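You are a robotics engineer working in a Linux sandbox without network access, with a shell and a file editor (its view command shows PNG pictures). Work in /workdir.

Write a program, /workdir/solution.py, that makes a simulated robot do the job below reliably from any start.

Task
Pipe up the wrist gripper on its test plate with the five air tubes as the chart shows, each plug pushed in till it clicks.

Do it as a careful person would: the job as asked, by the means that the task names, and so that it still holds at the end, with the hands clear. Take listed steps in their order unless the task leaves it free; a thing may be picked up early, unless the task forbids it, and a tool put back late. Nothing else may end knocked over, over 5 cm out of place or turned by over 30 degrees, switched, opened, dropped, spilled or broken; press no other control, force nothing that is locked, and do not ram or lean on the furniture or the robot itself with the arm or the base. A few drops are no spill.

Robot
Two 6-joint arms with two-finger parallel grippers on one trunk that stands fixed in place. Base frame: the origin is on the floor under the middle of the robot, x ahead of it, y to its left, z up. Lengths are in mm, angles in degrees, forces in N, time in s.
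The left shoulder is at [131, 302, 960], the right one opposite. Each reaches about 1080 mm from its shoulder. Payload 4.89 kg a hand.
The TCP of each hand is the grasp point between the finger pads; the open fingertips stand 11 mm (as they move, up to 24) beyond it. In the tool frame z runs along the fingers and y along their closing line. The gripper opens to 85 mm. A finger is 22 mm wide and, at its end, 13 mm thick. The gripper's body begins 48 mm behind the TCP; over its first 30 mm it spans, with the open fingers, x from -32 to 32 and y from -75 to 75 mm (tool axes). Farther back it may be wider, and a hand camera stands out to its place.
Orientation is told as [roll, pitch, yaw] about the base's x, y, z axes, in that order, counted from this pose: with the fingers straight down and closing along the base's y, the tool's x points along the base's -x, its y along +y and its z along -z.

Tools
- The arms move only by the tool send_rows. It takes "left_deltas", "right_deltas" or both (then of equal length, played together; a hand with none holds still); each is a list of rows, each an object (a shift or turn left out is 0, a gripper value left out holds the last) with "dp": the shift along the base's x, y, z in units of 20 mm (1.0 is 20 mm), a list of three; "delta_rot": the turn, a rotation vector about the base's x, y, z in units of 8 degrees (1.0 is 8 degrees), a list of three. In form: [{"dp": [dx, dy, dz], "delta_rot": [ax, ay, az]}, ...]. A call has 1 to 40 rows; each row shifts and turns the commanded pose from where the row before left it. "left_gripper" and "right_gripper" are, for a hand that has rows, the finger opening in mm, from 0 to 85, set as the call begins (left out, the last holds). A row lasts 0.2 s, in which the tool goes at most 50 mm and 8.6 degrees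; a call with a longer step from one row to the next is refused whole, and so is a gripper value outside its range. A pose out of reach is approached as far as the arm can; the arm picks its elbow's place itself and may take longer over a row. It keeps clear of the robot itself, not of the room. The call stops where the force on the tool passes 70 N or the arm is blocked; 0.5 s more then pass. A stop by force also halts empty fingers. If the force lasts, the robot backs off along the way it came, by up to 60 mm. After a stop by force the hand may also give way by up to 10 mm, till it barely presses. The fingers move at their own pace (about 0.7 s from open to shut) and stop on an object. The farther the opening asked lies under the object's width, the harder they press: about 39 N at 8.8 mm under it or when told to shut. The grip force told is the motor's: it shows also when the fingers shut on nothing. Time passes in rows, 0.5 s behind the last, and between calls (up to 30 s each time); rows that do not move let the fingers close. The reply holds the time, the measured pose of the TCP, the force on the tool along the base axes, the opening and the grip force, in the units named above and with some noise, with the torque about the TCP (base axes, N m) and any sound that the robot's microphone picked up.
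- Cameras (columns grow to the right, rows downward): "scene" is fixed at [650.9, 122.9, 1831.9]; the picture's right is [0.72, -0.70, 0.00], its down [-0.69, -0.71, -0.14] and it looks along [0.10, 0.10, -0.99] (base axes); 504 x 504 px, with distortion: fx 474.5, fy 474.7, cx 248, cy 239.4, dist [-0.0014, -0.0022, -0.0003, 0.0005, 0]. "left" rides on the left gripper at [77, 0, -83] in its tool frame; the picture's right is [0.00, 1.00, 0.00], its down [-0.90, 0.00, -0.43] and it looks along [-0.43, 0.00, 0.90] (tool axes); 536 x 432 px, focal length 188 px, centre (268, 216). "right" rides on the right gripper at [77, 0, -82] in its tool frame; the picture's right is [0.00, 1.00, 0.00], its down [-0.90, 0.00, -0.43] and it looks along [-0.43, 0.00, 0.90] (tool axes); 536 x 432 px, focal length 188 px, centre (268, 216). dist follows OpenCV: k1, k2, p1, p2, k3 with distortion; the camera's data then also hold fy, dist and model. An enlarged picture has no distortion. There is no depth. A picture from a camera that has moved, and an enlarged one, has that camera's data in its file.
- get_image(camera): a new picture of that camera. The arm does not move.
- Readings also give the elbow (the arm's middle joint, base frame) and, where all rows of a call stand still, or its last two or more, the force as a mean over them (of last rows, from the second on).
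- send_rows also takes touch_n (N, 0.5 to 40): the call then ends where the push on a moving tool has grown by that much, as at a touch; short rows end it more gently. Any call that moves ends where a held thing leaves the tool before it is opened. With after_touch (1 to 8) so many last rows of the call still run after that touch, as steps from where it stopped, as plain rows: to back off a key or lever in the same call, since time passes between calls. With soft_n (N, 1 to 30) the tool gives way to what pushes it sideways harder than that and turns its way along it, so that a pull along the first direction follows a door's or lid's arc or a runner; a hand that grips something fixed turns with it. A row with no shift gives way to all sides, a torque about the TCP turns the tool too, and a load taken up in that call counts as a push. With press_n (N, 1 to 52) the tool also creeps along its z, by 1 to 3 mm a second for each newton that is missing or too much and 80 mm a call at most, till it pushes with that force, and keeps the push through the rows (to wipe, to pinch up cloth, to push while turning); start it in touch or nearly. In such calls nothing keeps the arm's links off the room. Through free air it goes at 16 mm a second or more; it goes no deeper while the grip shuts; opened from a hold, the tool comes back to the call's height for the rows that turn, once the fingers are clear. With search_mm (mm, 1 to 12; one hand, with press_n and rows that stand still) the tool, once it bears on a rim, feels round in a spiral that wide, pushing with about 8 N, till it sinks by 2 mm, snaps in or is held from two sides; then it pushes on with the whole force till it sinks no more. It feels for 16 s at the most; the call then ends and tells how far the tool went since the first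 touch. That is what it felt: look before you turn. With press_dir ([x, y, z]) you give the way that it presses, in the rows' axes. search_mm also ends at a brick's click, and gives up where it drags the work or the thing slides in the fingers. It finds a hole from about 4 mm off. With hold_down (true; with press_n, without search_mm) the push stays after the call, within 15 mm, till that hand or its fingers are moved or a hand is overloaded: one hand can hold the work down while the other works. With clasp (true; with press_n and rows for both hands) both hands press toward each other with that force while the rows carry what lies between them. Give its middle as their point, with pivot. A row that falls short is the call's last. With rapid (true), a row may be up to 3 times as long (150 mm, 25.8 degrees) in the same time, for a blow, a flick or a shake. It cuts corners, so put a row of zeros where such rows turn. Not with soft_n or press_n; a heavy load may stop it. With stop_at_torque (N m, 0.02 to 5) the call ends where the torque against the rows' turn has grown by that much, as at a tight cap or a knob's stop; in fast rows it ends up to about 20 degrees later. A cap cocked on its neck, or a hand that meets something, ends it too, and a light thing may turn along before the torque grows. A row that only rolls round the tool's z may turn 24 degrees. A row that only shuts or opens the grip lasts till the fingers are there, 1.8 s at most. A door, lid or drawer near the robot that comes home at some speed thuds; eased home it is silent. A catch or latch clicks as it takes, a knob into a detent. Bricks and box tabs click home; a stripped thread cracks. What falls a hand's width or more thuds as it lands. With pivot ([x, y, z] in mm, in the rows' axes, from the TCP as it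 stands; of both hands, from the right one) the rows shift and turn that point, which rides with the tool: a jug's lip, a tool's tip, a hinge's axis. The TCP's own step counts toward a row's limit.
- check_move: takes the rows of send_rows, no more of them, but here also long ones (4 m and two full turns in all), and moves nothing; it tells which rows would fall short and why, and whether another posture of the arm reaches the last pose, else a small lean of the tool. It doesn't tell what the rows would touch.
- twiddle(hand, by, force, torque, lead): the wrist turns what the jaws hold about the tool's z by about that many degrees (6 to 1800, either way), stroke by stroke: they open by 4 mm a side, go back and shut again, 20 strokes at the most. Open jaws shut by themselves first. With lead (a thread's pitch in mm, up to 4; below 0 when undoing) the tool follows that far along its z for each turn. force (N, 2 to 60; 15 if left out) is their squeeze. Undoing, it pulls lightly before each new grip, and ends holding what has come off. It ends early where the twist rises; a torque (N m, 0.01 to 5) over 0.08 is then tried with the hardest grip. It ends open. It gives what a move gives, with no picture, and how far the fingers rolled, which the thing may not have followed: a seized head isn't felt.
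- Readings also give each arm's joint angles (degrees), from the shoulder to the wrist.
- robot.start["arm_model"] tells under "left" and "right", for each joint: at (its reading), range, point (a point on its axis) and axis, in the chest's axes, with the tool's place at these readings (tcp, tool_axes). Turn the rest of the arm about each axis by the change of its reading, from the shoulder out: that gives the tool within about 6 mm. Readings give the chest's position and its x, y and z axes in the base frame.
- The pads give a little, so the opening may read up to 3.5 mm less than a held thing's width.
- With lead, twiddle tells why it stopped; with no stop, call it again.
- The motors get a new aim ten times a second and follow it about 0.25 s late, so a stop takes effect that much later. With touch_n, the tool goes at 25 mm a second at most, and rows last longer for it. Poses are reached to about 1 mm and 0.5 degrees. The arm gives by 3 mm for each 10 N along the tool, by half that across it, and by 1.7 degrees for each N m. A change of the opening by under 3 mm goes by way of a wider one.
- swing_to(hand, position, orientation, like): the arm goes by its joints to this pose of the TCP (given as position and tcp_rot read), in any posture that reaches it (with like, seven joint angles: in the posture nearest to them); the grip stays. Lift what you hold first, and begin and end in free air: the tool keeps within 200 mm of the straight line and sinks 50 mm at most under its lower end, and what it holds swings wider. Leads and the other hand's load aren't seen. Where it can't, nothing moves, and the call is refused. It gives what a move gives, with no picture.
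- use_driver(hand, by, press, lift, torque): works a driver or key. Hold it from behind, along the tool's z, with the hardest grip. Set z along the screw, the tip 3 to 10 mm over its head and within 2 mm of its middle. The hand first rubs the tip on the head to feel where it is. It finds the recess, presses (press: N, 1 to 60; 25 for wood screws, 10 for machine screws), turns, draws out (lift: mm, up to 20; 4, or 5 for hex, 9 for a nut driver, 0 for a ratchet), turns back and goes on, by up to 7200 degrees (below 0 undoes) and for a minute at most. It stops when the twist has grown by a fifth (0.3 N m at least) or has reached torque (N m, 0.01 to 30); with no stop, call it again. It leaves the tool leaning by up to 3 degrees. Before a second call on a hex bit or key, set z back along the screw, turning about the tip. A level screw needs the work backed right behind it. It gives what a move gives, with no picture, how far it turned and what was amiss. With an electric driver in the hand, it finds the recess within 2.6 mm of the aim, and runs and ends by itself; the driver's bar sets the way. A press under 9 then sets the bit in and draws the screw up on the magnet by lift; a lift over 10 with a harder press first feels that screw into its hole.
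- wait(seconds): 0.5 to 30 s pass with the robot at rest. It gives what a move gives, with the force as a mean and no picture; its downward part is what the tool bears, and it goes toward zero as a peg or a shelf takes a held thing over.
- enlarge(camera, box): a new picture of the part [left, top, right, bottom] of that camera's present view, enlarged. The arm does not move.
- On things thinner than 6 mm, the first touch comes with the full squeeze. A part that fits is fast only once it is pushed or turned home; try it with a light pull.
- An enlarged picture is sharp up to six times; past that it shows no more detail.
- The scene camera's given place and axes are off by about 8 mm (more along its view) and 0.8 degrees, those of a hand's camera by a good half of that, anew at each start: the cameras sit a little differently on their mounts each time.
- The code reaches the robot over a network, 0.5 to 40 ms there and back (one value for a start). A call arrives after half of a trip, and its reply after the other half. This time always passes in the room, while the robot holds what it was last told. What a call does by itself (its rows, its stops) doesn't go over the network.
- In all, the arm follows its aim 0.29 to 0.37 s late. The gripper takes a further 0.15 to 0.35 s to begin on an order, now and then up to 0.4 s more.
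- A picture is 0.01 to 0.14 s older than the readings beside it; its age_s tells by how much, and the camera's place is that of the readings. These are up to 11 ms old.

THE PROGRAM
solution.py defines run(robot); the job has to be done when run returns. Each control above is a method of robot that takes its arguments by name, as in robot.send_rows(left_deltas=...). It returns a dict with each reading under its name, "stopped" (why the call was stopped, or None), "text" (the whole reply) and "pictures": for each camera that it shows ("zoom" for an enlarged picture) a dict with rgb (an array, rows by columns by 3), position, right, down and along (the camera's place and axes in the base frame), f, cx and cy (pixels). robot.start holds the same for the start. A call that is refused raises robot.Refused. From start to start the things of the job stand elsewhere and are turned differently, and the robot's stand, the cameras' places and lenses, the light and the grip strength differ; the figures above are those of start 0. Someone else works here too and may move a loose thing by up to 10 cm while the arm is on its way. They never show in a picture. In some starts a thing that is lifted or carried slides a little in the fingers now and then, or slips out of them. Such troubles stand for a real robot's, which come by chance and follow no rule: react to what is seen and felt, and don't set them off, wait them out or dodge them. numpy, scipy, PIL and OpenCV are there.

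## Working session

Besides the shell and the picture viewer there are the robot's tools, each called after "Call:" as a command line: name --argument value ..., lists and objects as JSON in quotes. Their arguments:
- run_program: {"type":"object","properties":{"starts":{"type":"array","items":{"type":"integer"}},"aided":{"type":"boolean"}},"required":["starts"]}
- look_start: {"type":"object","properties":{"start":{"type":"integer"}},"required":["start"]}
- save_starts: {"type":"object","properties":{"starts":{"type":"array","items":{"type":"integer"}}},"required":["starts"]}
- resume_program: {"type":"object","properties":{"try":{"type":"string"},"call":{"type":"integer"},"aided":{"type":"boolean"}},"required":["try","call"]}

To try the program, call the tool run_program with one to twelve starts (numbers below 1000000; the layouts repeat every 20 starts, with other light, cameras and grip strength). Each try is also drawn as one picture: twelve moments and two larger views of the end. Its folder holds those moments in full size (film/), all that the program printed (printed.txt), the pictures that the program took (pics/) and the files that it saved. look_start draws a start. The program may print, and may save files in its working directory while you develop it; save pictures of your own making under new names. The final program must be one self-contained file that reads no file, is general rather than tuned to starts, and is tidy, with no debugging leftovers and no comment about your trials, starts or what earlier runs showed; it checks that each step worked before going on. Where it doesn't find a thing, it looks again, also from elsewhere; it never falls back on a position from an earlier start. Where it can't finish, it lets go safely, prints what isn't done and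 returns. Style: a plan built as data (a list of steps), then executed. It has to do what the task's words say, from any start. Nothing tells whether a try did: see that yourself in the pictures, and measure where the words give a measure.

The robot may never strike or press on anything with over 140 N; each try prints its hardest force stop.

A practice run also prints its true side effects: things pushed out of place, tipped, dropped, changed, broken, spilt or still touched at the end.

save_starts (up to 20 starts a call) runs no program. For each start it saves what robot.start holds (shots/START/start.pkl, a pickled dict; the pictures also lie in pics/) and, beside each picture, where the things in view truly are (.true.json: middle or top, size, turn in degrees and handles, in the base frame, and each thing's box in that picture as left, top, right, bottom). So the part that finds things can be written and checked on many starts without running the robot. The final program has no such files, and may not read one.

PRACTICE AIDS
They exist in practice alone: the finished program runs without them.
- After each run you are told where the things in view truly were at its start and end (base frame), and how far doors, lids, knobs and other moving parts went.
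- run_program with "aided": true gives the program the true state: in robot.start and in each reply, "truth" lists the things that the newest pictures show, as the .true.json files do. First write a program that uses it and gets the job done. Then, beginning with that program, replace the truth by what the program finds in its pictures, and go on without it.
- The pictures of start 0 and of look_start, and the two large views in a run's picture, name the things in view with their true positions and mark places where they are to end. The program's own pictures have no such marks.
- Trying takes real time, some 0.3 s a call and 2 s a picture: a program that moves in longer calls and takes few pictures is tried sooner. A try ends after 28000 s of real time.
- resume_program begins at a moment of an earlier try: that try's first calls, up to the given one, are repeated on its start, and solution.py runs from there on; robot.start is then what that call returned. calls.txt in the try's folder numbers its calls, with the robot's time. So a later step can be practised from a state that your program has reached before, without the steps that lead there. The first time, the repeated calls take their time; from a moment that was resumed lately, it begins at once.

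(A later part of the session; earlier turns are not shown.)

```bash
cd /workdir; cat src/c_rig.py src/d_plug.py
```

```text
# Spots on and before the rig (their x, y and z values), with their brightness and blueness against the bench.
LOOKS = [
    (np.linspace(24, 62, 4), np.r_[-105:-28:6j, 28:105:6j], 17, (0.3, -0.4)),
    ([4, 40, 75], [-138, 138], -25, (0.3, -0.4)),
    ([108, 122, 137], np.linspace(-115, 75, 12), 83, (-0.6, -0.35)),
    ([108, 116, 130, 137], np.linspace(90, 122, 5), 83, (-0.4, 1.3)),
    ([150, 160], [-90, -76, -15, 0], 80, (-0.9, -0.4)),
    ([-45, -25], np.linspace(-130, 130, 12), BENCH, (0, 0)),
]


def spot_rig(picture):
    """The rough place and heading of the rig (base frame), from the look of its top in a picture."""
    view = View(picture, picture['position'], np.array([picture[key] for key in ('right', 'down', 'along')]).T)
    tones = cv2.GaussianBlur(np.log(view.rgb + 8), (0, 0), 0.8)
    tones = np.dstack([tones[..., 1], 3 * (tones[..., 2] - tones[..., 0])])
    spots, expected = map(np.array, zip(*[(spot, tone) for xs, ys, z, tone in LOOKS
                                          for spot in grid(xs, ys, [z]).reshape(-1, 3)]))
    expected = np.float32(expected - expected.mean(0))
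    pitch, best = 6, (0,)
    origins = grid(np.arange(400, 1300, pitch), np.arange(-700, 700, pitch), [BENCH_HEIGHT - BENCH])[:, :, 0]
    layers = {z: cv2.GaussianBlur(sample(tones, view.project(origins + z * Z)), (0, 0), 1) for z in set(spots[:, 2])}
    for yaw in range(-39, 40, 3):
        offsets = np.round(spots @ turn(0, 0, yaw).T / pitch).astype(int)
        seen = np.array([np.roll(layers[z], -offset[:2], (0, 1)) for z, offset in zip(spots[:, 2], offsets)])
        seen -= seen.mean(0)
        spread = np.sqrt(np.einsum('nijc,nijc->ij', seen, seen) + 0.02 * len(spots))
        scores = np.einsum('nijc,nc->ij', seen, expected) / spread / np.linalg.norm(expected)
        if scores.max() > best[0]:
            best = scores.max(), origins.reshape(-1, 3)[scores.argmax()], yaw
    if best[0] < 0.8:
        raise Trouble('the picture does not show it')
    return best[1], turn(0, 0, best[2])


def ring_scores(view, centre, reach, pitch):
    """How much each point near centre, in the plane of the ports' mouths, looks like a bore in a blue ring."""
    offsets = np.arange(-7, 7.01, pitch)
    radius = np.hypot(offsets[None], offsets[:, None])
    template = cv2.GaussianBlur((radius > 4.2).astype(np.float32), (0, 0), 0.5 / pitch)
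    plane = centre + grid([0], *[np.arange(-half - 7, half + 7.01, pitch) for half in reach])[0]
    blueness = view.read(view.rgb[..., 2] - view.rgb[..., 0], plane)
    disc = np.float32(radius < 6.8)
    template = (template - template[disc > 0].mean()) * disc
    mean, square = (cv2.matchTemplate(image, disc, cv2.TM_CCORR) / disc.sum() for image in (blueness, blueness ** 2))
    spread = np.sqrt((np.maximum(square - mean ** 2, 0) + 4) * disc.sum())
    edge = len(offsets) // 2
    scores = cv2.matchTemplate(blueness, template, cv2.TM_CCORR) / spread / np.linalg.norm(template)
    return np.float32(scores), plane[edge:-edge, edge:-edge]


def find_ring(view, port, reach):
    """The pixel of a port's mouth, or None if it doesn't show."""
    scores, plane = ring_scores(view, port, (reach, reach), 0.25)
    if scores.max() < 0.8:
        return None
    weights = np.maximum(scores - scores.max() + 0.04, 0)
    return view.project(np.tensordot(weights, plane, 2) / weights.sum())


def match_ports(view):
    """The shift and turn of the rig's frame that best lays all ports on rings in a view."""
    ports = np.array(list(PORTS.values()))
    marks = np.ones(view.rgb.shape[:2], np.uint8)
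    for depth in (-30, 10, 60, 110):
        scores, plane = ring_scores(view, np.array([depth, 0, 0.8 * depth]), (220, 110), 0.5)
        for u, v in view.project(plane[(scores > 0.82) & (scores == cv2.dilate(scores, np.ones((15, 15))))]):
            cv2.circle(marks, (round(u), round(v)), 0, 0)
    nearness = np.exp(-(cv2.distanceTransform(marks, cv2.DIST_L2, 5).clip(0, 50) / 7) ** 2)
    shifts = grid(*[np.arange(-half, half + 1, 4) for half in (56, 100, 56)]).reshape(-1, 1, 3)
    best = (0,)
    for yaw in np.arange(-8, 8.1, 2):
        count = view.read(nearness, shifts + ports @ turn(0, 0, yaw).T).sum(1)
        if count.max() > best[0]:
            best = count.max(), shifts[count.argmax(), 0], yaw
    if best[0] < 5.5:
        raise Trouble('the ports are not in sight')
    return best[1:]


def adjust(arm, sightings, rig_too):
    """Fits the camera's mount, and with rig_too the rig's frame, to the rings that were sighted."""
    def errors(x):
        shift, axes = x[6:9] * rig_too, turn(0, 0, x[9] * rig_too)
        misses = [x[:3] / 20, x[3:6] / 2, x[6:] / 100]
        for view, ports, pixels in sightings:
            view.position, view.axes = arm.camera(*arm.frame.from_base(*view.hand), x[:6])
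            misses.append((view.project(ports @ axes.T + shift) - pixels).ravel())
        return np.concatenate(misses)

    fit = least_squares(errors, np.r_[arm.mount, np.zeros(4)], loss='soft_l1', f_scale=0.3)
    arm.mount = fit.x[:6]
    arm.frame.shift(fit.x[6:9] * rig_too, fit.x[9] * rig_too)
    return np.median(np.abs(fit.fun[10:]))


def survey(arm, poses, rig_too):
    """Looks at the ports from several sides to calibrate a hand's camera, and with rig_too to locate the rig."""
    ports, sightings = np.array(list(PORTS.values())), []
    for yaw, tilt, spin, distance in poses:
        axes = attitude(yaw, tilt)
        sight = axes @ turn(0, -15, 0) @ Z
        axes = turn(*sight * spin) @ axes
        target = ports[ports[:, 2] == 0].mean(0) if distance < 200 else ports.mean(0)
        position = target - distance * sight - axes @ arm.CAMERA_PLACE
        if not arm.reaches(position, axes):
            continue
        arm.move(position, axes, rest=2, grip=85)
        view = arm.look(target, 2)
        if rig_too and not sightings:
            arm.frame.shift(*match_ports(view))
            view.position, view.axes = arm.camera(*arm.pose)
        rings = [(port, find_ring(view, port, 16 if len(sightings) < 3 else 6)) for port in ports]
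        rings = [ring for ring in rings if ring[1] is not None]
        if len(rings) >= 2:
            sightings.append((view, *map(np.array, zip(*rings))))
            error = adjust(arm, sightings, rig_too)
    if len(sightings) < 3 or error > 0.5:
        raise Trouble(f'the {arm.name} camera did not get the ports into sight')
    bench = grid(np.arange(-120, -10, 3), np.arange(-250, 250, 3), [BENCH]).reshape(-1, 3)
    pixels = [(view.rgb, view.project(bench), view) for view, _, _ in sightings]
    arm.bench_colour = np.median(np.concatenate([sample(rgb, uv)[view.shows(uv)] for rgb, uv, view in pixels]), 0)


@dataclass
class Plug:
    """A plug's pose: the middle of its barrel's front face, and the heading and rise of its stem."""
    front: np.ndarray
    yaw: float
    pitch: float = 0.0
    score: float = 0.0  # how clearly it shows: about 1 for a plug in full view

    @property
    def axes(self):
        return turn(0, 0, self.yaw) @ turn(0, -self.pitch, 0)

    @property
    def vector(self):
        return np.r_[self.front, self.yaw, self.pitch]

    def at(self, along):
        return self.front + along * self.axes[:, 0]

    def moved(self, change):
        return Plug(self.front + change[:3], self.yaw + change[3], self.pitch + change[4])


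def plug_filter(yaw, pitch):
    """Weights that respond to a barrel with a tube behind it and nothing of its colour beside or ahead of it."""
    along, across, _ = (grid(*[np.arange(-42, 42.1, pitch)] * 2, [0])[:, :, 0] @ turn(0, 0, yaw)).T
    along, across = along.T, np.abs(across.T)
    zones = [(1.0, (np.abs(along) < 11) & (across > 2.5) & (across < 6.5)),
             (-0.5, (np.abs(along) < 16) & (across > 11) & (across < 15)),
             (-0.4, (along > 19) & (along < 30) & (across < 5)),
             (-0.2, (along < -22) & (along > -32) & (across > 5) & (across < 9)),
             (0.25, (along < -20) & (along > -38) & (across < 2.5))]
    return np.float32(sum(weight * zone / zone.sum() for weight, zone in zones))


def spot_plugs(views, colour, middle, half, heights, screens):
    """Rough poses of the plugs that all views show around middle, likeliest first. Screens are boxes to ignore."""
    pitch, yaws = 1.5, np.arange(-180, 180, 15)
    filters = np.stack([plug_filter(yaw, pitch) for yaw in yaws], -1)
    found = []
    for height in heights:
        plane = grid(*[np.arange(c - h, c + h, pitch) for c, h in zip(middle, half)], [height])[:, :, 0]
        overhead = np.min([view.read(view.likeness(colour), plane) for view in views], 0).astype(np.float32)
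        for view in views:
            overhead[overhead > 0] *= ~view.hidden(plane[overhead > 0], screens, 1.5)
        solid = cv2.dilate(cv2.blur(cv2.erode(overhead, np.ones((4, 4))), (5, 5)), np.ones((5, 5)))
        places = (solid > 0.2) & (cv2.blur(overhead, (25, 25)) < 0.8)  # thicker than a tube, yet no broad patch
        windows = sliding_window_view(np.pad(overhead, len(filters) // 2), filters.shape[:2])
        scores = np.zeros((*overhead.shape, len(yaws)), np.float32)
        scores[places] = np.tensordot(windows[places], filters)
        best = scores.max(-1) - 0.3 * ramp(solid, 0.5, 0.2)
        for i, j in np.argwhere((best > 0.65) & (best == cv2.dilate(best, np.ones((9, 9))))):
            yaw = float(yaws[scores[i, j].argmax()])
            found.append(Plug(plane[i, j] + 13.5 * heading(yaw), yaw, score=best[i, j]))
    plugs = []
    for plug in sorted(found, key=lambda plug: -plug.score):
        if all(np.linalg.norm((plug.at(-13) - other.at(-13))[:2]) > 11 for other in plugs):
            plugs.append(plug)
    return plugs


def outline(view, plug, circles, count=70):
    """Points (in the plug's axes) along the outline of a part of a plug, and the picture's outward normals there."""
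    angles = np.linspace(0, 2 * np.pi, 48, endpoint=False)
    points = np.concatenate([np.c_[0 * angles + along, radius * np.cos(angles), radius * np.sin(angles)]
                             for along, radius in circles])
    uv = view.project(plug.front + points @ plug.axes.T)
    hull = cv2.convexHull(np.float32(uv), returnPoints=False).ravel()
    hull = np.r_[hull, hull[0]]
    sides = np.diff(uv[hull], axis=0)
    lengths = np.r_[0, np.cumsum(np.linalg.norm(sides, axis=1))]
    stations = (np.arange(count) + 0.5) / count * lengths[-1]
    normals = unit(sides[np.searchsorted(lengths, stations) - 1] @ [[0, -1], [1, 0]])
    return np.array([np.interp(stations, lengths, points[hull, k]) for k in range(3)]).T, normals


def find_edges(view, colour, plug, reach, held):
    """Where a barrel's colour or a stem's steel ends, within reach mm of its expected outline."""
    points, normals = outline(view, plug, STEM if colour == 'steel' else BARREL)
    if held:  # the pads darken the barrel's flanks, and the barrel hides the stem's root
        seen = points[:, 0] > 9 if colour == 'steel' else np.abs(points[:, 1]) < 6.3
        points, normals = points[seen], normals[seen]
    scale = view.f / ((plug.front - view.position) @ view.axes[:, 2])
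    offsets = np.arange(-reach - 1, reach + 1.01, 0.0625)
    uv = view.project(plug.front + points @ plug.axes.T)
    lines = uv[:, None] + scale * offsets[:, None] * normals[:, None]
    like, tones = sample(view.likeness(colour), lines), sample(np.sqrt(cv2.GaussianBlur(view.rgb, (0, 0), 0.8)), lines)
    inner, outer = like[:, 4:-28], like[:, 28:-4]
    drop = inner * (1 - 0.6 * outer) if colour == 'steel' else np.maximum(inner - outer, 0)
    if colour == 'black':  # its shadow looks black too, but is lighter
        drop = np.maximum(drop, inner * ramp(tones[:, 28:-4, 2] / (tones[:, 4:-28, 2] + 0.1), 1.08, 1.25))
    strength = drop * np.linalg.norm(tones[:, 18:-14] - tones[:, 14:-18], axis=-1)
    peak = (strength * np.exp(-0.5 * (offsets[16:-16] / reach) ** 2)).argmax(1)
    good = drop[np.arange(len(peak)), peak] > 0.33
    return view, points[good], normals[good] / scale, (uv + scale * offsets[16 + peak, None] * normals)[good], len(good)


def fit_plug(plug, views, colour, expected=None, reaches=(6, 4, 3, 2, 1.5, 1)):
    """Refines a plug's pose on its outline, and gives the share of the outline that matches.

    A lying plug takes two views. For one that the fingers hold, one view and the expected pose are enough.
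    """
    held = expected is not None
    anchor, leeway = (expected, (12, 3, 3, 3, 25)) if held else (plug, (40, 40, 40, 90, 60))
    for reach in reaches:
        edges = [find_edges(view, part, plug, reach, held) for view in views for part in (colour, 'steel')[:1 + held]]

        def misses(change):
            trial = plug.moved(change)
            return [((view.project(trial.front + points @ trial.axes.T) - pixels) * normals).sum(1)
                    for view, points, normals, pixels, _ in edges]

        def errors(change):
            return np.concatenate(misses(change) + [(plug.vector + change - anchor.vector) / leeway / 4])

        change = least_squares(errors, np.zeros(5), loss='cauchy', f_scale=0.25 * reach).x
        matches = [(np.abs(miss) < 0.6 * reach).sum() / edge[-1] for miss, edge in zip(misses(change), edges)]
        plug = plug.moved(change)
    return plug, np.mean(matches) if held else min(matches)


def fit_held(expected, view, colour):
    """Like fit_plug, for a plug between the fingers that may have slid or turned there."""
    reaches = (3, 2, 1, 0.5)
    fits = [fit_plug(expected, [view], colour, expected, reaches[skip:]) for skip in (0, 2)]
    if max(match for _, match in fits) < 0.87:
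        for along, pitch in grid([-5, 0, 5], [-24, -12, 0, 12, 24]).reshape(-1, 2):
            guess = Plug(expected.at(HOLD + along), 0.0, expected.pitch + pitch)
            guess.front = guess.at(-HOLD)
            fits.append(fit_plug(guess, [view], colour, expected, reaches))
    return max(fits, key=lambda fit: fit[1] - 0.002 * abs(fit[0].pitch - expected.pitch) - 0.01 * abs(fit[0].yaw))


def snagged_side(view, plug, colour):
    """On which side of a held plug's stem another tube shows, where the barrel would pinch it: 1, -1 or 0 for none."""
    for side in (-1, 1):
        strip = grid(np.arange(1, 24), side * np.linspace(3.5, 9, 8), [-5]).reshape(-1, 3)
        if any(view.read(view.likeness(other), plug.front + strip @ plug.axes.T).mean() > 0.035
               for other in ('red', 'yellow', 'green') if other != colour):
            return side
    return 0


def trace_tube(view, colour, start, yaw):
    """Follows a tube through a view from a point on it, and gives its course as if it lay on the bench."""
    point, like = view.onto(start, BENCH + TUBE_RADIUS), view.likeness(colour)
    like = like - cv2.morphologyEx(like, cv2.MORPH_OPEN, np.ones((17, 17)))  # broad patches are no tubes
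    bends, stretch = np.arange(-45, 46, 5.0), np.arange(2, 12.1, 2)[:, None]
    course, faint = [point], 0
    while len(course) < TUBE_LENGTHS[colour] / PACE + 10 and faint < 3:
        first = point + heading(yaw + bends)[:, None, None] * stretch
        second = first[:, :, -1:] + heading(yaw + bends[:, None] + bends)[:, :, None] * stretch
        score = sum(view.read(like, leg).mean(-1) for leg in (first, second)) / 2
        best = (score - 0.002 * np.abs(bends[:, None]) - 0.002 * np.abs(bends)).max(1).argmax()
        faint = faint + 1 if score[best].max() < 0.3 else 0
        yaw += bends[best]
        point = point + PACE * heading(yaw)
        course.append(point)
    return np.array(course[:len(course) - faint])


def raise_course(course, views, colour):
    """Lifts the points of a course that was traced in one view to the heights at which a second view shows them."""
    heights = np.arange(BENCH + TUBE_RADIUS, 100, 2.0)
    points = views[0].onto(course[:, None], heights[:, None])
    misfit = 0.003 * (heights - heights[0]) - views[1].read(views[1].likeness(colour), points)
    bending = 0.015 * (heights[:, None] - heights) ** 2
    totals = [misfit[0]]
    for row in misfit[1:]:
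        totals.append(row + (totals[-1] + bending).min(1))
    levels = [totals[-1].argmin()]
    for total in totals[-2::-1]:
        levels.append((total + bending[levels[-1]]).argmin())
    return points[np.arange(len(course)), levels[::-1]]


def fit_tube(view, colour, point, yaw):
    """A point on the tube and its heading there, next to where it is expected, or None if it isn't there."""
    lines = grid(np.arange(-12, 12.1, 0.5), np.arange(-24, 25, 4)).reshape(-1, 2)
    middles, ahead = point + lines[:, :1] * heading(yaw + 90), heading(yaw + lines[:, 1])
    strips = middles[:, None] + ahead[:, None] * np.arange(-12, 13, 2)[:, None]
    aside = heading(yaw + lines[:, 1] + 90)[:, None]
    score = sum(weight * view.read(view.likeness(colour), strips + offset * aside).mean(1)
                for offset, weight in ((-6, -0.3), (-1.3, 0.4), (0, 0.2), (1.3, 0.4), (6, -0.3)))
    best = (score - 0.01 * np.abs(lines[:, 0])).argmax()
    return (middles[best], yaw + lines[best, 1]) if score[best] > 0.35 else None


def interruptions(view, colour, course):
    """The points along a course at which the tube's colour doesn't show."""
    line = np.linspace(course[:-1], course[1:], 8, endpoint=False, axis=1).reshape(-1, 3)
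    across = heading(bearing(np.gradient(line, axis=0)) + 90)[:, None] * np.arange(-3, 3.1, 0.75)[:, None]
    return line[view.read(view.likeness(colour), line[:, None] + across, 1.0).max(1) < 0.52]


def clutter(views, middle, yaw, along, across, merge):
    """The share that tubes and plugs cover of two strips of the bench, one on each side of a line."""
    half = grid(np.arange(*along, 2), np.arange(*across, 1.5), [0]).reshape(-1, 3)
    points = np.r_[middle[:2], max(middle[2] - 3, BENCH + 3)] + np.r_[half, half * (1, -1, 1)] @ turn(0, 0, yaw).T
    return merge([np.max([view.read(view.likeness(colour), points, 0.3) for colour in COLOURS], 0)
                  for view in views], 0).mean()


def room_map(view, colours):
    """Gives a function that tells how far points on the bench lie from the nearest tube of these colours."""
    corner, pitch = np.array([-214, -480]), 2
    plane = grid(np.arange(corner[0], 230, pitch), np.arange(corner[1], 560, pitch), [BENCH + 3])[:, :, 0]
    taken = np.zeros(plane.shape[:2], bool)
    for colour in colours:
        taken |= view.read(view.likeness(colour), plane) > 0.5
    taken[taken] = ~view.hidden(plane[taken], RIG.values(), 5)
    distances = pitch * np.minimum(cv2.distanceTransform(np.uint8(~taken), cv2.DIST_L2, 3), 500)
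    return lambda points: sample(distances, ((points[..., :2] - corner) / pitch)[..., ::-1])


def drawn(nodes, frictions, pinches, shifts, twists, steps=7):
    """Where the nodes of a tube (x + jy) come to lie after each of a batch of pulls.

    The tube is a springy rod that slides on the bench; the frictions are given against its bending stiffness.
    """
    count, links = len(pinches), len(nodes) - 1
    lengths, rest = np.abs(np.diff(nodes)), np.unwrap(np.angle(np.diff(nodes)))
    spans = np.tri(links + 1, links, -1)
    spans = (spans - spans[pinches][:, None]) * lengths
    # The unknowns are the turn of each link and the shift of the pinched node.
    bends = np.diff(np.eye(links, links + 2), axis=0)
    stiffness = bends.T * np.where(np.abs(np.diff(rest)) > 0.45, 0.3, 1) @ bends / lengths.mean()  # a kink is softer
    lifted = np.abs(np.arange(links + 1) - pinches[:, None]) < 7
    driven = np.eye(links + 2)[pinches] + np.r_[np.zeros(links), 1, 1]
    drive = np.c_[np.tile(np.radians(twists)[:, None], links), shifts.real, shifts.imag] / steps
    state, slides = np.zeros((count, links + 2)), np.ones((count, links + 1))
    for grip in [1000] * steps + [0, 0]:
        rates = np.concatenate([1j * spans * np.exp(1j * (rest + state[:, None, :links])),
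                                np.tile([1, 1j], (count, links + 1, 1))], -1)
        rates, slides = np.concatenate([rates.real, rates.imag], 1), slides + 5
        rubbing = frictions * ~(lifted & (grip > 0))
        for _ in range(3):
            drag = rates.transpose(0, 2, 1) * np.tile(rubbing / (slides + 0.1), 2)[:, None] @ rates
            change = np.linalg.solve(stiffness + drag + grip * driven[:, None] * np.eye(links + 2),
                                     (grip * driven * drive - state @ stiffness)[..., None])
            slides = np.hypot(*np.split((rates @ change)[..., 0], 2, axis=1))
        state += change[..., 0] / np.maximum(np.abs(change[:, :links]).max(1) / 0.4, 1)
    places = (spans * np.exp(1j * (rest + state[:, None, :links]))).sum(-1)
    return places + (nodes[pinches] + state[:, links:] @ (1, 1j))[:, None]


def after_pulls(course, anchors, indices, shifts, twists):
    """Every second point of a course after each of a batch of pulls; anchors holds its other end, if that is fixed."""
    points = course[::2]
    frictions = np.full(len(points), TUBE_FRICTION)
    frictions[:3] = PLUG_FRICTION
    for anchor in anchors:  # it leaves the port straight and curves round to the end of the course
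        share = np.linspace(0, 1, 11)[1:, None]
        bow = (1 - share) ** 2 * points[-1] + 2 * share * (1 - share) * (anchor - 110 * X) + share ** 2 * anchor
        points, frictions = np.r_[points, bow], np.r_[frictions, np.zeros(8), 1, 1]
    frictions[-3:] = np.maximum(frictions[-3:], PLUG_FRICTION)
    nodes = drawn(points @ (1, 1j, 0), frictions, indices // 2, shifts @ (1, 1j, 0), twists)[:, :len(course[::2])]
    return np.stack([nodes.real, nodes.imag, np.full(nodes.shape, BENCH + RADIUS)], -1)
```

```bash
cd /workdir; sed -n 1,400p src/e_job.py
```

```text
# Camera poses for the surveys: heading, tilt, spin about the line of sight, distance.
SURVEYS = {
    'left': [(0, 35, 0, 330), (0, 40, 60, 260), (30, 40, 0, 240), (0, 58, 0, 260), (-30, 40, 0, 240),
             (0, 40, -60, 260), (0, 45, 0, 230), (0, 20, 0, 160), (0, 15, 0, 260)],
    'right': [(10, 45, 0, 300), (35, 40, 0, 250), (20, 45, 50, 290), (20, 58, 0, 250), (20, 45, -50, 290)],
}
# Places from which the left camera overlooks the bench; the first two show all of it.
LOOKOUTS = np.array([(-135, 260, 320), (-135, -190, 320), (-110, 380, 360), (-170, -280, 380), (-190, 10, 330)], float)

FINGERTIP, FINGER_HALF_WIDTH = 23.6, 11.0
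OPENING, TUBE_OPENING = 20.0, 12.0
LOW, HIGH = 0.8, 4.7  # the fingertips' clearance over a free bench, and over one on which tubes lie
LEANS = (0, 5, 10, 15)  # how far the hand may lean forward against a plug that it takes
LOOK_HEIGHT = 85.0
SHED_HEIGHT = 230.0  # no loop of tube that clings to a finger can follow it so high
DRAG_HEIGHT, HOIST_HEIGHT = 15.0, 205.0
STAND_OFF = 8.0
OVERDRIVE = 8.0  # so far beyond a stop the hand is sent, to push on it with some 25 N


def box_points(low, high):
    return grid(*[np.linspace(a, b, int((b - a) / 9) + 2) for a, b in zip(low, high)]).reshape(-1, 3)


def hand_bulk(opening):
    """Points that fill the hand, in tool axes: fingers, knuckles, links, body, connector and camera."""
    finger, knuckle, link = opening / 2 + np.array([13, 33, 63])
    return np.concatenate([box_points(*box) for box in (
        ((-11, -finger, -13), (11, finger, FINGERTIP)), ((-13, -knuckle, -36), (13, knuckle, -13)),
        ((-14, -link, -95), (14, link, -36)), ((-38, -40, -160), (38, 40, -50)), ((-57, -25, -120), (-35, 25, -85)),
        ((62, -22, -117), (97, 22, -84)))])


HANDS = {opening: hand_bulk(opening) for opening in (OPENING, TUBE_OPENING)}


@dataclass
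class Sighting:
    score: float
    plugs: list
    view: View


@dataclass
class Grasp:
    arm: Arm
    position: np.ndarray
    axes: np.ndarray
    lean: float
    slack: float  # how much higher the fingers would still take hold


@dataclass
class Pull:
    """A way to move a loose tube: pinch it at point, lift it, take it to goal and turn it by twist."""
    cost: float
    colour: str
    point: np.ndarray
    goal: np.ndarray
    yaw: float
    twist: float
    plug: Plug  # where its plug should then lie
    lift: float
    lead: np.ndarray  # from where, against the goal, the hand comes down


class Space:
    """The room that the rig and the other tubes leave for moving a tube. Its methods rate moves by costs."""

    def __init__(self, view, others, hanging, obstacles):
        self.room, self.hanging, self.obstacles = room_map(view, others), room_map(view, hanging), obstacles

    def nearness(self, points, margin):
        return ramp(self.room(points), margin, 0).mean(-1)

    def sweeping(self, starts, ends, low=True):
        """For going straight from starts to ends. Only what goes low meets the tubes that lie loose."""
        tracks = np.linspace(starts, ends, 14, axis=1)
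        return np.linalg.norm(ends - starts, axis=-1) * (
            3 * low * self.nearness(tracks, 16) + 8 * ramp(self.hanging(tracks), 20, 0).mean(-1)
            + 2 * within(tracks, self.obstacles, 8).mean(-1))

    def lying(self, courses, side):
        """For coming to lie along these courses. A tube that waits for its turn is to keep well to a side (1 or -1)."""
        barrels = courses[:, 1]
        tubes = (600 * self.nearness(courses, 30) + 250 * self.nearness(courses[:, :4], 45)
                 + 120 * ramp(self.room(courses).min(-1), 20, 8))
        fixtures = 30 * within(courses, self.obstacles + BEYOND, 8).sum(-1) + 120 * within(barrels, self.obstacles, 45)
        overhang = 2 * np.maximum(-270 - courses[..., 0].min(-1), 0) + 0.3 * np.abs(barrels[:, 0] + 20)
        in_the_way = 3 * np.maximum(260 - side * courses[..., 1], 0).mean(-1) + 40 * within(courses, [LANE], 25).sum(-1)
        return tubes + fixtures + overhang + abs(side) * in_the_way


def count_near(point, others, distance):
    return sum(np.linalg.norm((point - other)[:2]) < distance for other in others)


def is_short(colour):
    """Whether a tube can be lifted right off the bench."""
    return TUBE_LENGTHS[colour] < 1.5 * HOIST_HEIGHT


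def tube_yaws(course):
    return bearing(np.gradient(course, axis=0))


def bending(course):
    """By how much a course turns to the left in all."""
    return wrap(np.diff(tube_yaws(course))).sum()


def tangling(course, after):
    """The cost of pulls after which a loose tube's two legs lie too close, or would have passed through each other."""
    gaps = np.linalg.norm(after[:, :6, None] - after[:, None, -7:], axis=-1)
    side = np.cross(after[:, 0] - after[:, 2], after[:, -2] - after[:, 1])[:, 2]
    crossed = side * bending(course) > 0
    return 8 * np.maximum(42 - gaps[:, 1].min(-1), 0) + 10 * np.maximum(15 - gaps.min((1, 2)), 0) + 300 * crossed


def list_pulls(colour, course, indices, goals, twists, after, costs, lift, leads):
    yaws = wrap(tube_yaws(course), 180)
    plugs = [Plug(points[0], bearing(points[0] - points[2])) for points in after]
    return [Pull(cost, colour, course[i], goal, yaws[i], twist, plug, lift, lead)
            for cost, i, goal, twist, plug, lead in zip(costs, indices, goals, twists, plugs, leads)
            if within(plug.front, [HANDY_AREA])]


def other_colours(colour):
    return [other for other in COLOURS if other != colour]


class Job:
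    def __init__(self, robot):
        self.robot, self.frame = robot, Frame()
        self.left, self.right = (Arm(robot, name, self.frame) for name in ('left', 'right'))
        self.arms = [self.left]  # those whose cameras are calibrated
        self.entered = {}  # port: the colour of the plug that sticks in it
        self.clicked = set()
        self.last_seen = {}  # colour: place
        self.pinched = []  # places at which tubes have been pulled
        self.mouth = np.zeros(3)  # of the present step's port
        self.leans = LEANS  # those with which the hand reaches it
        self.random = np.random.default_rng(0)

    # Getting one's bearings

    def wide_pictures(self):
        """One picture of the bench after another, first from the scene camera and then from the left hand."""
        yield self.robot.start['pictures']['scene']
        self.left.park()
        yield self.robot.get_image(camera='scene')['pictures']['scene']
        for side in (150, 0, 300, -150):
            self.left.travel(*self.frame.from_base(self.left.chest + (720, side, 190), DOWN), rest=2)
            yield self.robot.get_image(camera='left')['pictures']['left']

    def locate_rig(self):
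        self.right.park()
        for picture in self.wide_pictures():
            try:
                self.frame.origin, self.frame.axes = spot_rig(picture)
                self.left.mount = np.zeros(6)
                return survey(self.left, SURVEYS['left'], rig_too=True)
            except Trouble as trouble:
                print(f'Looking for the rig: {trouble}.')
        raise Trouble('the rig was not found')

    def calibrate_right(self):
        self.left.park()
        try:
            survey(self.right, SURVEYS['right'], rig_too=False)
            self.arms.append(self.right)
        except Trouble as trouble:
            print(f'Going on with one hand: {trouble}.')
        self.right.park()

    def ports_of(self, colour):
        return [port for port, other in self.entered.items() if other == colour]

    def loose_ends(self, colour):
        return 2 - len(self.ports_of(colour))

    def plugged_boxes(self, colour=None):
        return [(PORTS[port] - (32, 7, 7), PORTS[port] + (0, 7, 7))
                for port in (self.ports_of(colour) if colour else self.entered)]

    def is_clear(self, position, axes, opening=OPENING):
        return not within(position + HANDS[opening] @ axes.T, [*RIG.values(), *BEYOND, *self.plugged_boxes()], 3.0).any()

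    # Finding plugs

    def overlook(self, lookout, middle=None):
        axes = attitude(tilt=8)
        self.left.travel(lookout - axes @ Arm.CAMERA_PLACE, axes, rest=1, grip=85)
        return self.left.look(np.array([lookout[0] + 120, lookout[1] if middle is None else middle, BENCH]), 1.5)

    def loose_plugs(self, view, colour):
        fingers = [(view.position + (70, low, -110), view.position + (110, low + 45, -20)) for low in (-80, 35)]
        screens = [*RIG.values(), *BEYOND, *self.plugged_boxes(colour), *fingers]
        plugs = spot_plugs([view], colour, (0, view.position[1]), (240, 330), [BENCH + RADIUS], screens)
        return [plug for plug in plugs if len(trace_tube(view, colour, plug.at(-31), plug.yaw + 180)) > 4]

    def sight(self, colour, lookout, phantoms):
        """The likeliest loose plugs of a colour, as seen from a lookout. Each phantom counts against its place."""
        view = self.overlook(lookout)
        ranks = [(plug.score - 0.2 * count_near(plug.front, phantoms, 15), plug)
                 for plug in self.loose_plugs(view, colour)]
        ranks = sorted((rank for rank in ranks if rank[0] > 0.5), key=lambda rank: -rank[0])
        return Sighting(ranks[0][0] if ranks else 0, [plug for _, plug in ranks[:self.loose_ends(colour)]], view)

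    def search(self, colour, phantoms):
        """Overlooks the bench from one place after another until a tube shows, and then from right above it."""
        side, best = self.last_seen.get(colour, LOOKOUTS[0])[1], Sighting(-1, [], None)
        for count, lookout in enumerate([*sorted(LOOKOUTS[:2], key=lambda place: abs(place[1] - side)), *LOOKOUTS[2:]]):
            best = max(best, self.sight(colour, lookout, phantoms), key=lambda sighting: sighting.score)
            if best.score > (0.5 if count else 0.9):
                self.last_seen[colour] = best.plugs[0].front
                above = np.clip(best.plugs[0].at(-100), LOOKOUTS[1], LOOKOUTS[0])
                if abs(above[1] - best.view.position[1]) > 150:
                    return max(self.sight(colour, above, phantoms), best, key=lambda sighting: sighting.score > 0)
                break
        return best

    def close_views(self, plug, axes):
        """Two views of a plug from close above it, the second from where the hand goes down."""
        arm, above = self.left, plug.at(HOLD) + (0, 0, LOOK_HEIGHT + 18)
        aside = sorted((above + 100 * side * axes[:, 1] + (0, 0, 25) for side in (1, -1)),
                       key=lambda place: abs(abs(place[1]) - 250))
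        aside = [place for place in aside if self.is_clear(place, axes) and arm.reaches(place, axes)]
        arm.travel(aside[0] if aside else above + axes @ (70, 0, -30), axes, rest=1, grip=OPENING)
        first = arm.look(plug.at(HOLD), 2.5)
        arm.move(above, rest=1)
        return [first, arm.look(plug.at(HOLD), 2.5)]

    def measure(self, views, plug, colour):
        """The exact pose of the plug that was spotted, or None if there is none."""
        heights = BENCH + RADIUS + np.arange(0, 43, 6)
        guesses = spot_plugs(views, colour, plug.at(HOLD)[:2], (55, 55), heights, self.plugged_boxes(colour))
        for guess in sorted(guesses, key=lambda guess: np.linalg.norm(guess.front - plug.front)):
            fits = [fit_plug(start, views, colour) for start in (guess, Plug(guess.at(-27), wrap(guess.yaw + 180)))]
            fitted, match = max(fits, key=lambda fit: fit[1] + 0.1 * fit[0].axes[:, 0] @ plug.axes[:, 0])
            sighted = views[-1].onto(fitted.at(HOLD), BENCH + RADIUS)
            if (match > 0.5 and np.linalg.norm(sighted - plug.at(HOLD)) < 45 and abs(fitted.pitch) < 45
                    and 2 < fitted.at(HOLD)[2] - BENCH < 60):
                if fitted.at(HOLD)[2] < BENCH + RADIUS + 1 and abs(fitted.pitch) < 8:
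                    return Plug(sighted - HOLD * heading(fitted.yaw), fitted.yaw)
                return fitted
        return None

    # Taking hold

    def barrel_grasp(self, plug, clearance=LOW):
        """The most upright way for the left hand to take a plug by its barrel, or None."""
        for lean in self.leans:
            tilt = np.radians(plug.pitch + lean)
            axes = attitude(plug.yaw, plug.pitch + lean)
            room = max(plug.at(HOLD)[2] - BENCH, RADIUS) - clearance - FINGER_HALF_WIDTH * abs(np.sin(tilt))
            depth = min(room / np.cos(tilt), 6.1)  # how far the fingertips reach past the plug's axis
            position = plug.at(HOLD) + (depth - FINGERTIP) * axes[:, 2]
            if depth > 0.5 and self.is_clear(position, axes) and self.left.reaches(position + LOOK_HEIGHT * Z, axes):
                return Grasp(self.left, position, axes, lean, depth - 1.3)
        return None

    def tube_grasp(self, arm, point, yaw):
        """A way to pinch a tube, or None."""
        for lean, depth in ((0, 26), (0, 10), (7, 10)):
            axes = attitude(yaw, lean)
            height = max(BENCH + 0.5 + 0.12 * lean, point[2] - depth)
            position = np.r_[point[:2], height] - FINGERTIP * axes[:, 2]
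            if self.is_clear(position, axes, TUBE_OPENING) and arm.reaches(position + LOOK_HEIGHT * Z, axes):
                return Grasp(arm, position, axes, lean, point[2] - height)
        return None

    def take(self, grasp, opening, widths):
        """Goes down by feel, shuts the fingers, and checks by their gap that they hold the right thing."""
        arm, hover = grasp.arm, grasp.position + 18 * Z
        if not arm.move(hover + 30 * Z, grasp.axes, grip=opening):
            raise Trouble('the hand does not reach it')
        arm.move(hover, step=15, rest=1)
        arm.settle_at(hover, 1.0)
        arm.nudge(-16.5 * Z, step=5, rest=2, touch_n=8)
        for _ in range(4):
            error = grasp.position - arm.pose[0]
            if arm.force[2] > 4 or abs(error[2]) < 0.4:
                break
            arm.nudge(np.clip(error, -2, 2), rest=2)
        if arm.pose[0][2] - grasp.position[2] > max(grasp.slack, 0.6):
            raise Trouble('the fingers met something on the way down')
        if arm.force[2] > 4:
            arm.nudge((0.3 * arm.force[2] + 0.4) * Z)
        if not widths[0] < arm.grip(0) < widths[1]:
            raise Trouble(f'the fingers shut to {arm.width} mm')

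    @staticmethod
    def let_go(arm, opening=OPENING, height=CLEAR_HEIGHT):
        if arm.width < opening - 2:
            arm.grip(opening)
        if arm.aim[0][2] < height:
            arm.move([*arm.aim[0][:2], height], step=25)

    def pick(self, spotted, colour):
        """Takes a plug by its barrel and gives its pose, or None if a closer look shows no plug there."""
        views = self.close_views(spotted, self.barrel_grasp(spotted).axes)
        plug = self.measure(views, spotted, colour)
        if plug:
            crowding = clutter(views, plug.at(HOLD), plug.yaw, (-12, 13), (10, 28), np.min)
            grasp = (crowding > 0.025 and self.barrel_grasp(plug, HIGH)) or self.barrel_grasp(plug)
            if not grasp or crowding > 0.225:
                raise Trouble('the hand does not get at the plug')
            self.take(grasp, OPENING, (11, 15.4))
        return plug

    # Freeing plugs that can't be taken where they lie

    def free_course(self, colour, plugs, view):
        """The course of a tube from the tip of a loose plug on, as far as it is free to move, or None."""
        ports, length = self.ports_of(colour), int(TUBE_LENGTHS[colour] / PACE)
        legs = [trace_tube(view, colour, plug.at(-31), plug.yaw + 180) for plug in plugs if plug.score > 0.8]
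        if ports and not legs:  # the loose end doesn't show, so the tube is followed from its port
            course = trace_tube(view, colour, PORTS[ports[0]] - 40 * X, 180.0)
            legs = [course[-3::-1]] if len(course) > 0.75 * length else []
        if ports or len(legs) == 2:  # each leg ends at the bend, unless it has to make up for the other one
            legs = [leg[:max(length // 2 - 1, 0 if ports else length - 5 - len(other))] for leg, other in zip(legs, legs[::-1])]
        legs = [np.r_[leg[0] + np.arange(PLUG_POINTS, 0, -1)[:, None] * (leg[0] - leg[2]) / 2, leg] for leg in legs]
        return np.concatenate([leg[::way] for leg, way in zip(legs, (1, -1))]) if legs else None

    def covering_tubes(self, colour, course, view):
        """The free courses of the loose tubes that lie on top of this one. Lifting it would take them along."""
        exposed = course[3:PLUG_POINTS + 17] if self.ports_of(colour) else course[3:-3]
        gaps = interruptions(view, colour, exposed)
        if len(exposed) < PLUG_POINTS + 14:  # it was lost from sight early
            gaps = np.r_[gaps, course[-1:]]
        others = [other for other in other_colours(colour)
                  if self.loose_ends(other) and (room_map(view, [other])(gaps) < 7).any()]
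        return {other: theirs for other, theirs in self.courses_of(others, view).items() if cdist(theirs, gaps).min() < 30}

    def courses_of(self, colours, view):
        """The free courses of those of these tubes that show clearly, by colour."""
        courses = {}
        for colour in colours:
            plugs = [plug for plug in self.loose_plugs(view, colour) if plug.score > 0.8][:self.loose_ends(colour)]
            if plugs and plugs[0].score > 0.85:
                self.last_seen[colour] = plugs[0].front
                courses[colour] = self.free_course(colour, plugs, view)
        return courses

    def pinch_costs(self, course, views, anchored):
        """The cost of pinching a tube at each point of its course."""
        yaws, costs = wrap(tube_yaws(course), 180), np.full(len(course), np.inf)
        for i in range(PLUG_POINTS + 1, len(course) - (1 if anchored else PLUG_POINTS + 1), 2):
            if any(self.tube_grasp(arm, course[i], yaws[i]) for arm in self.arms):
                share = clutter(views, course[i], yaws[i], (-14, 15), (6, 21), np.mean)
                costs[i] = 1500 * share + 200 * ramp(share, 0.01, 0.05) + 150 * count_near(course[i], self.pinched, 20)
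        return costs

    def slides(self, colour, course, pinch_costs, space, side):
        """Draws ways to slide a tube over the bench, and rates the likelier ones by where it would come to lie."""
        anchors = [PORTS[port] - 30 * X for port in self.ports_of(colour)]
        indices = self.random.integers(len(course), size=20000)
        ways, distances, twists = self.random.uniform((-180, 30, -50), (180, 220, 50), (len(indices), 3)).T
        goals = course[indices] + distances[:, None] * heading(ways)
        pushed = (heading(ways) @ course.T).max(1) - (heading(ways) * course[indices]).sum(1)
        costs = pinch_costs[indices] + space.sweeping(course[indices], goals) + 0.8 * np.maximum(pushed - 50, 0)
        costs[~within(goals, [WORK_AREA])] = np.inf
        for anchor in anchors:
            leash = 0.9 * (TUBE_LENGTHS[colour] - PACE * (indices - PLUG_POINTS))
            costs[np.linalg.norm(goals - anchor, axis=1) > leash] = np.inf
        chosen = np.argsort(costs + self.random.uniform(0, 150, len(costs)))[:min(900, np.isfinite(costs).sum())]
        if not len(chosen):
            return []
        indices, goals, twists = indices[chosen], goals[chosen], twists[chosen]
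        after = after_pulls(course, anchors, indices, goals - course[indices], twists)
        costs = (costs[chosen] + 0.1 * distances[chosen] + 0.3 * np.abs(twists)
                 + space.sweeping(course[[2]], after[:, 1]) + space.lying(after, side))
        if not anchors:
            costs += space.sweeping(course[[-2]], after[:, -1]) + tangling(course, after)
        return list_pulls(colour, course, indices, goals, twists, after, costs, DRAG_HEIGHT, 0 * goals)

    def hoists(self, colour, course, pinch_costs, space):
        """Draws ways to lift a short tube over the others and to lay it down on the far left, and rates them."""
        indices = self.random.integers(len(course), size=6000)
        indices = indices[np.isfinite(pinch_costs[indices])]
        xs, ys, twists = self.random.uniform((-160, 260, -40), (60, 450, 40), (len(indices), 3)).T
        goals, bend = np.c_[xs, ys, course[indices, 2]], course[cdist(course, course[[0, -1]]).min(1).argmax()]
        after = np.array([goal + (course[::2] - course[i]) @ turn(0, 0, twist).T
                          for i, goal, twist in zip(indices, goals, twists)])
        off_bend = np.linalg.norm(course[indices] - bend, axis=1)
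        costs = (pinch_costs[indices] + 2 * np.abs(off_bend - 45) + 0.3 * np.abs(twists) + 0.8 * (450 - ys)
                 + space.sweeping(course[indices], goals, low=False) + space.lying(after, 1))
        leads = 80 * heading(bearing(course[[0, -1]].mean(0) - bend) + twists)  # the plugs land first and stay there
        return list_pulls(colour, course, indices, goals, twists, after, costs, HOIST_HEIGHT, leads)

    def pulls(self, colour, course, views, waiting):
        """Rated ways to take a tube to a free place."""
        others, anchored = other_colours(colour), bool(self.ports_of(colour))
        hanging = [other for other in others if self.ports_of(other)]
        space = Space(views[0], others, hanging, [RIG['plate'], *self.plugged_boxes()])
        pinch_costs = self.pinch_costs(course, views, anchored)
        if not np.isfinite(pinch_costs).any():
            return []
        pulls = self.slides(colour, course, pinch_costs, space, waiting * np.sign(course[[0, -1], 1].sum()))
```

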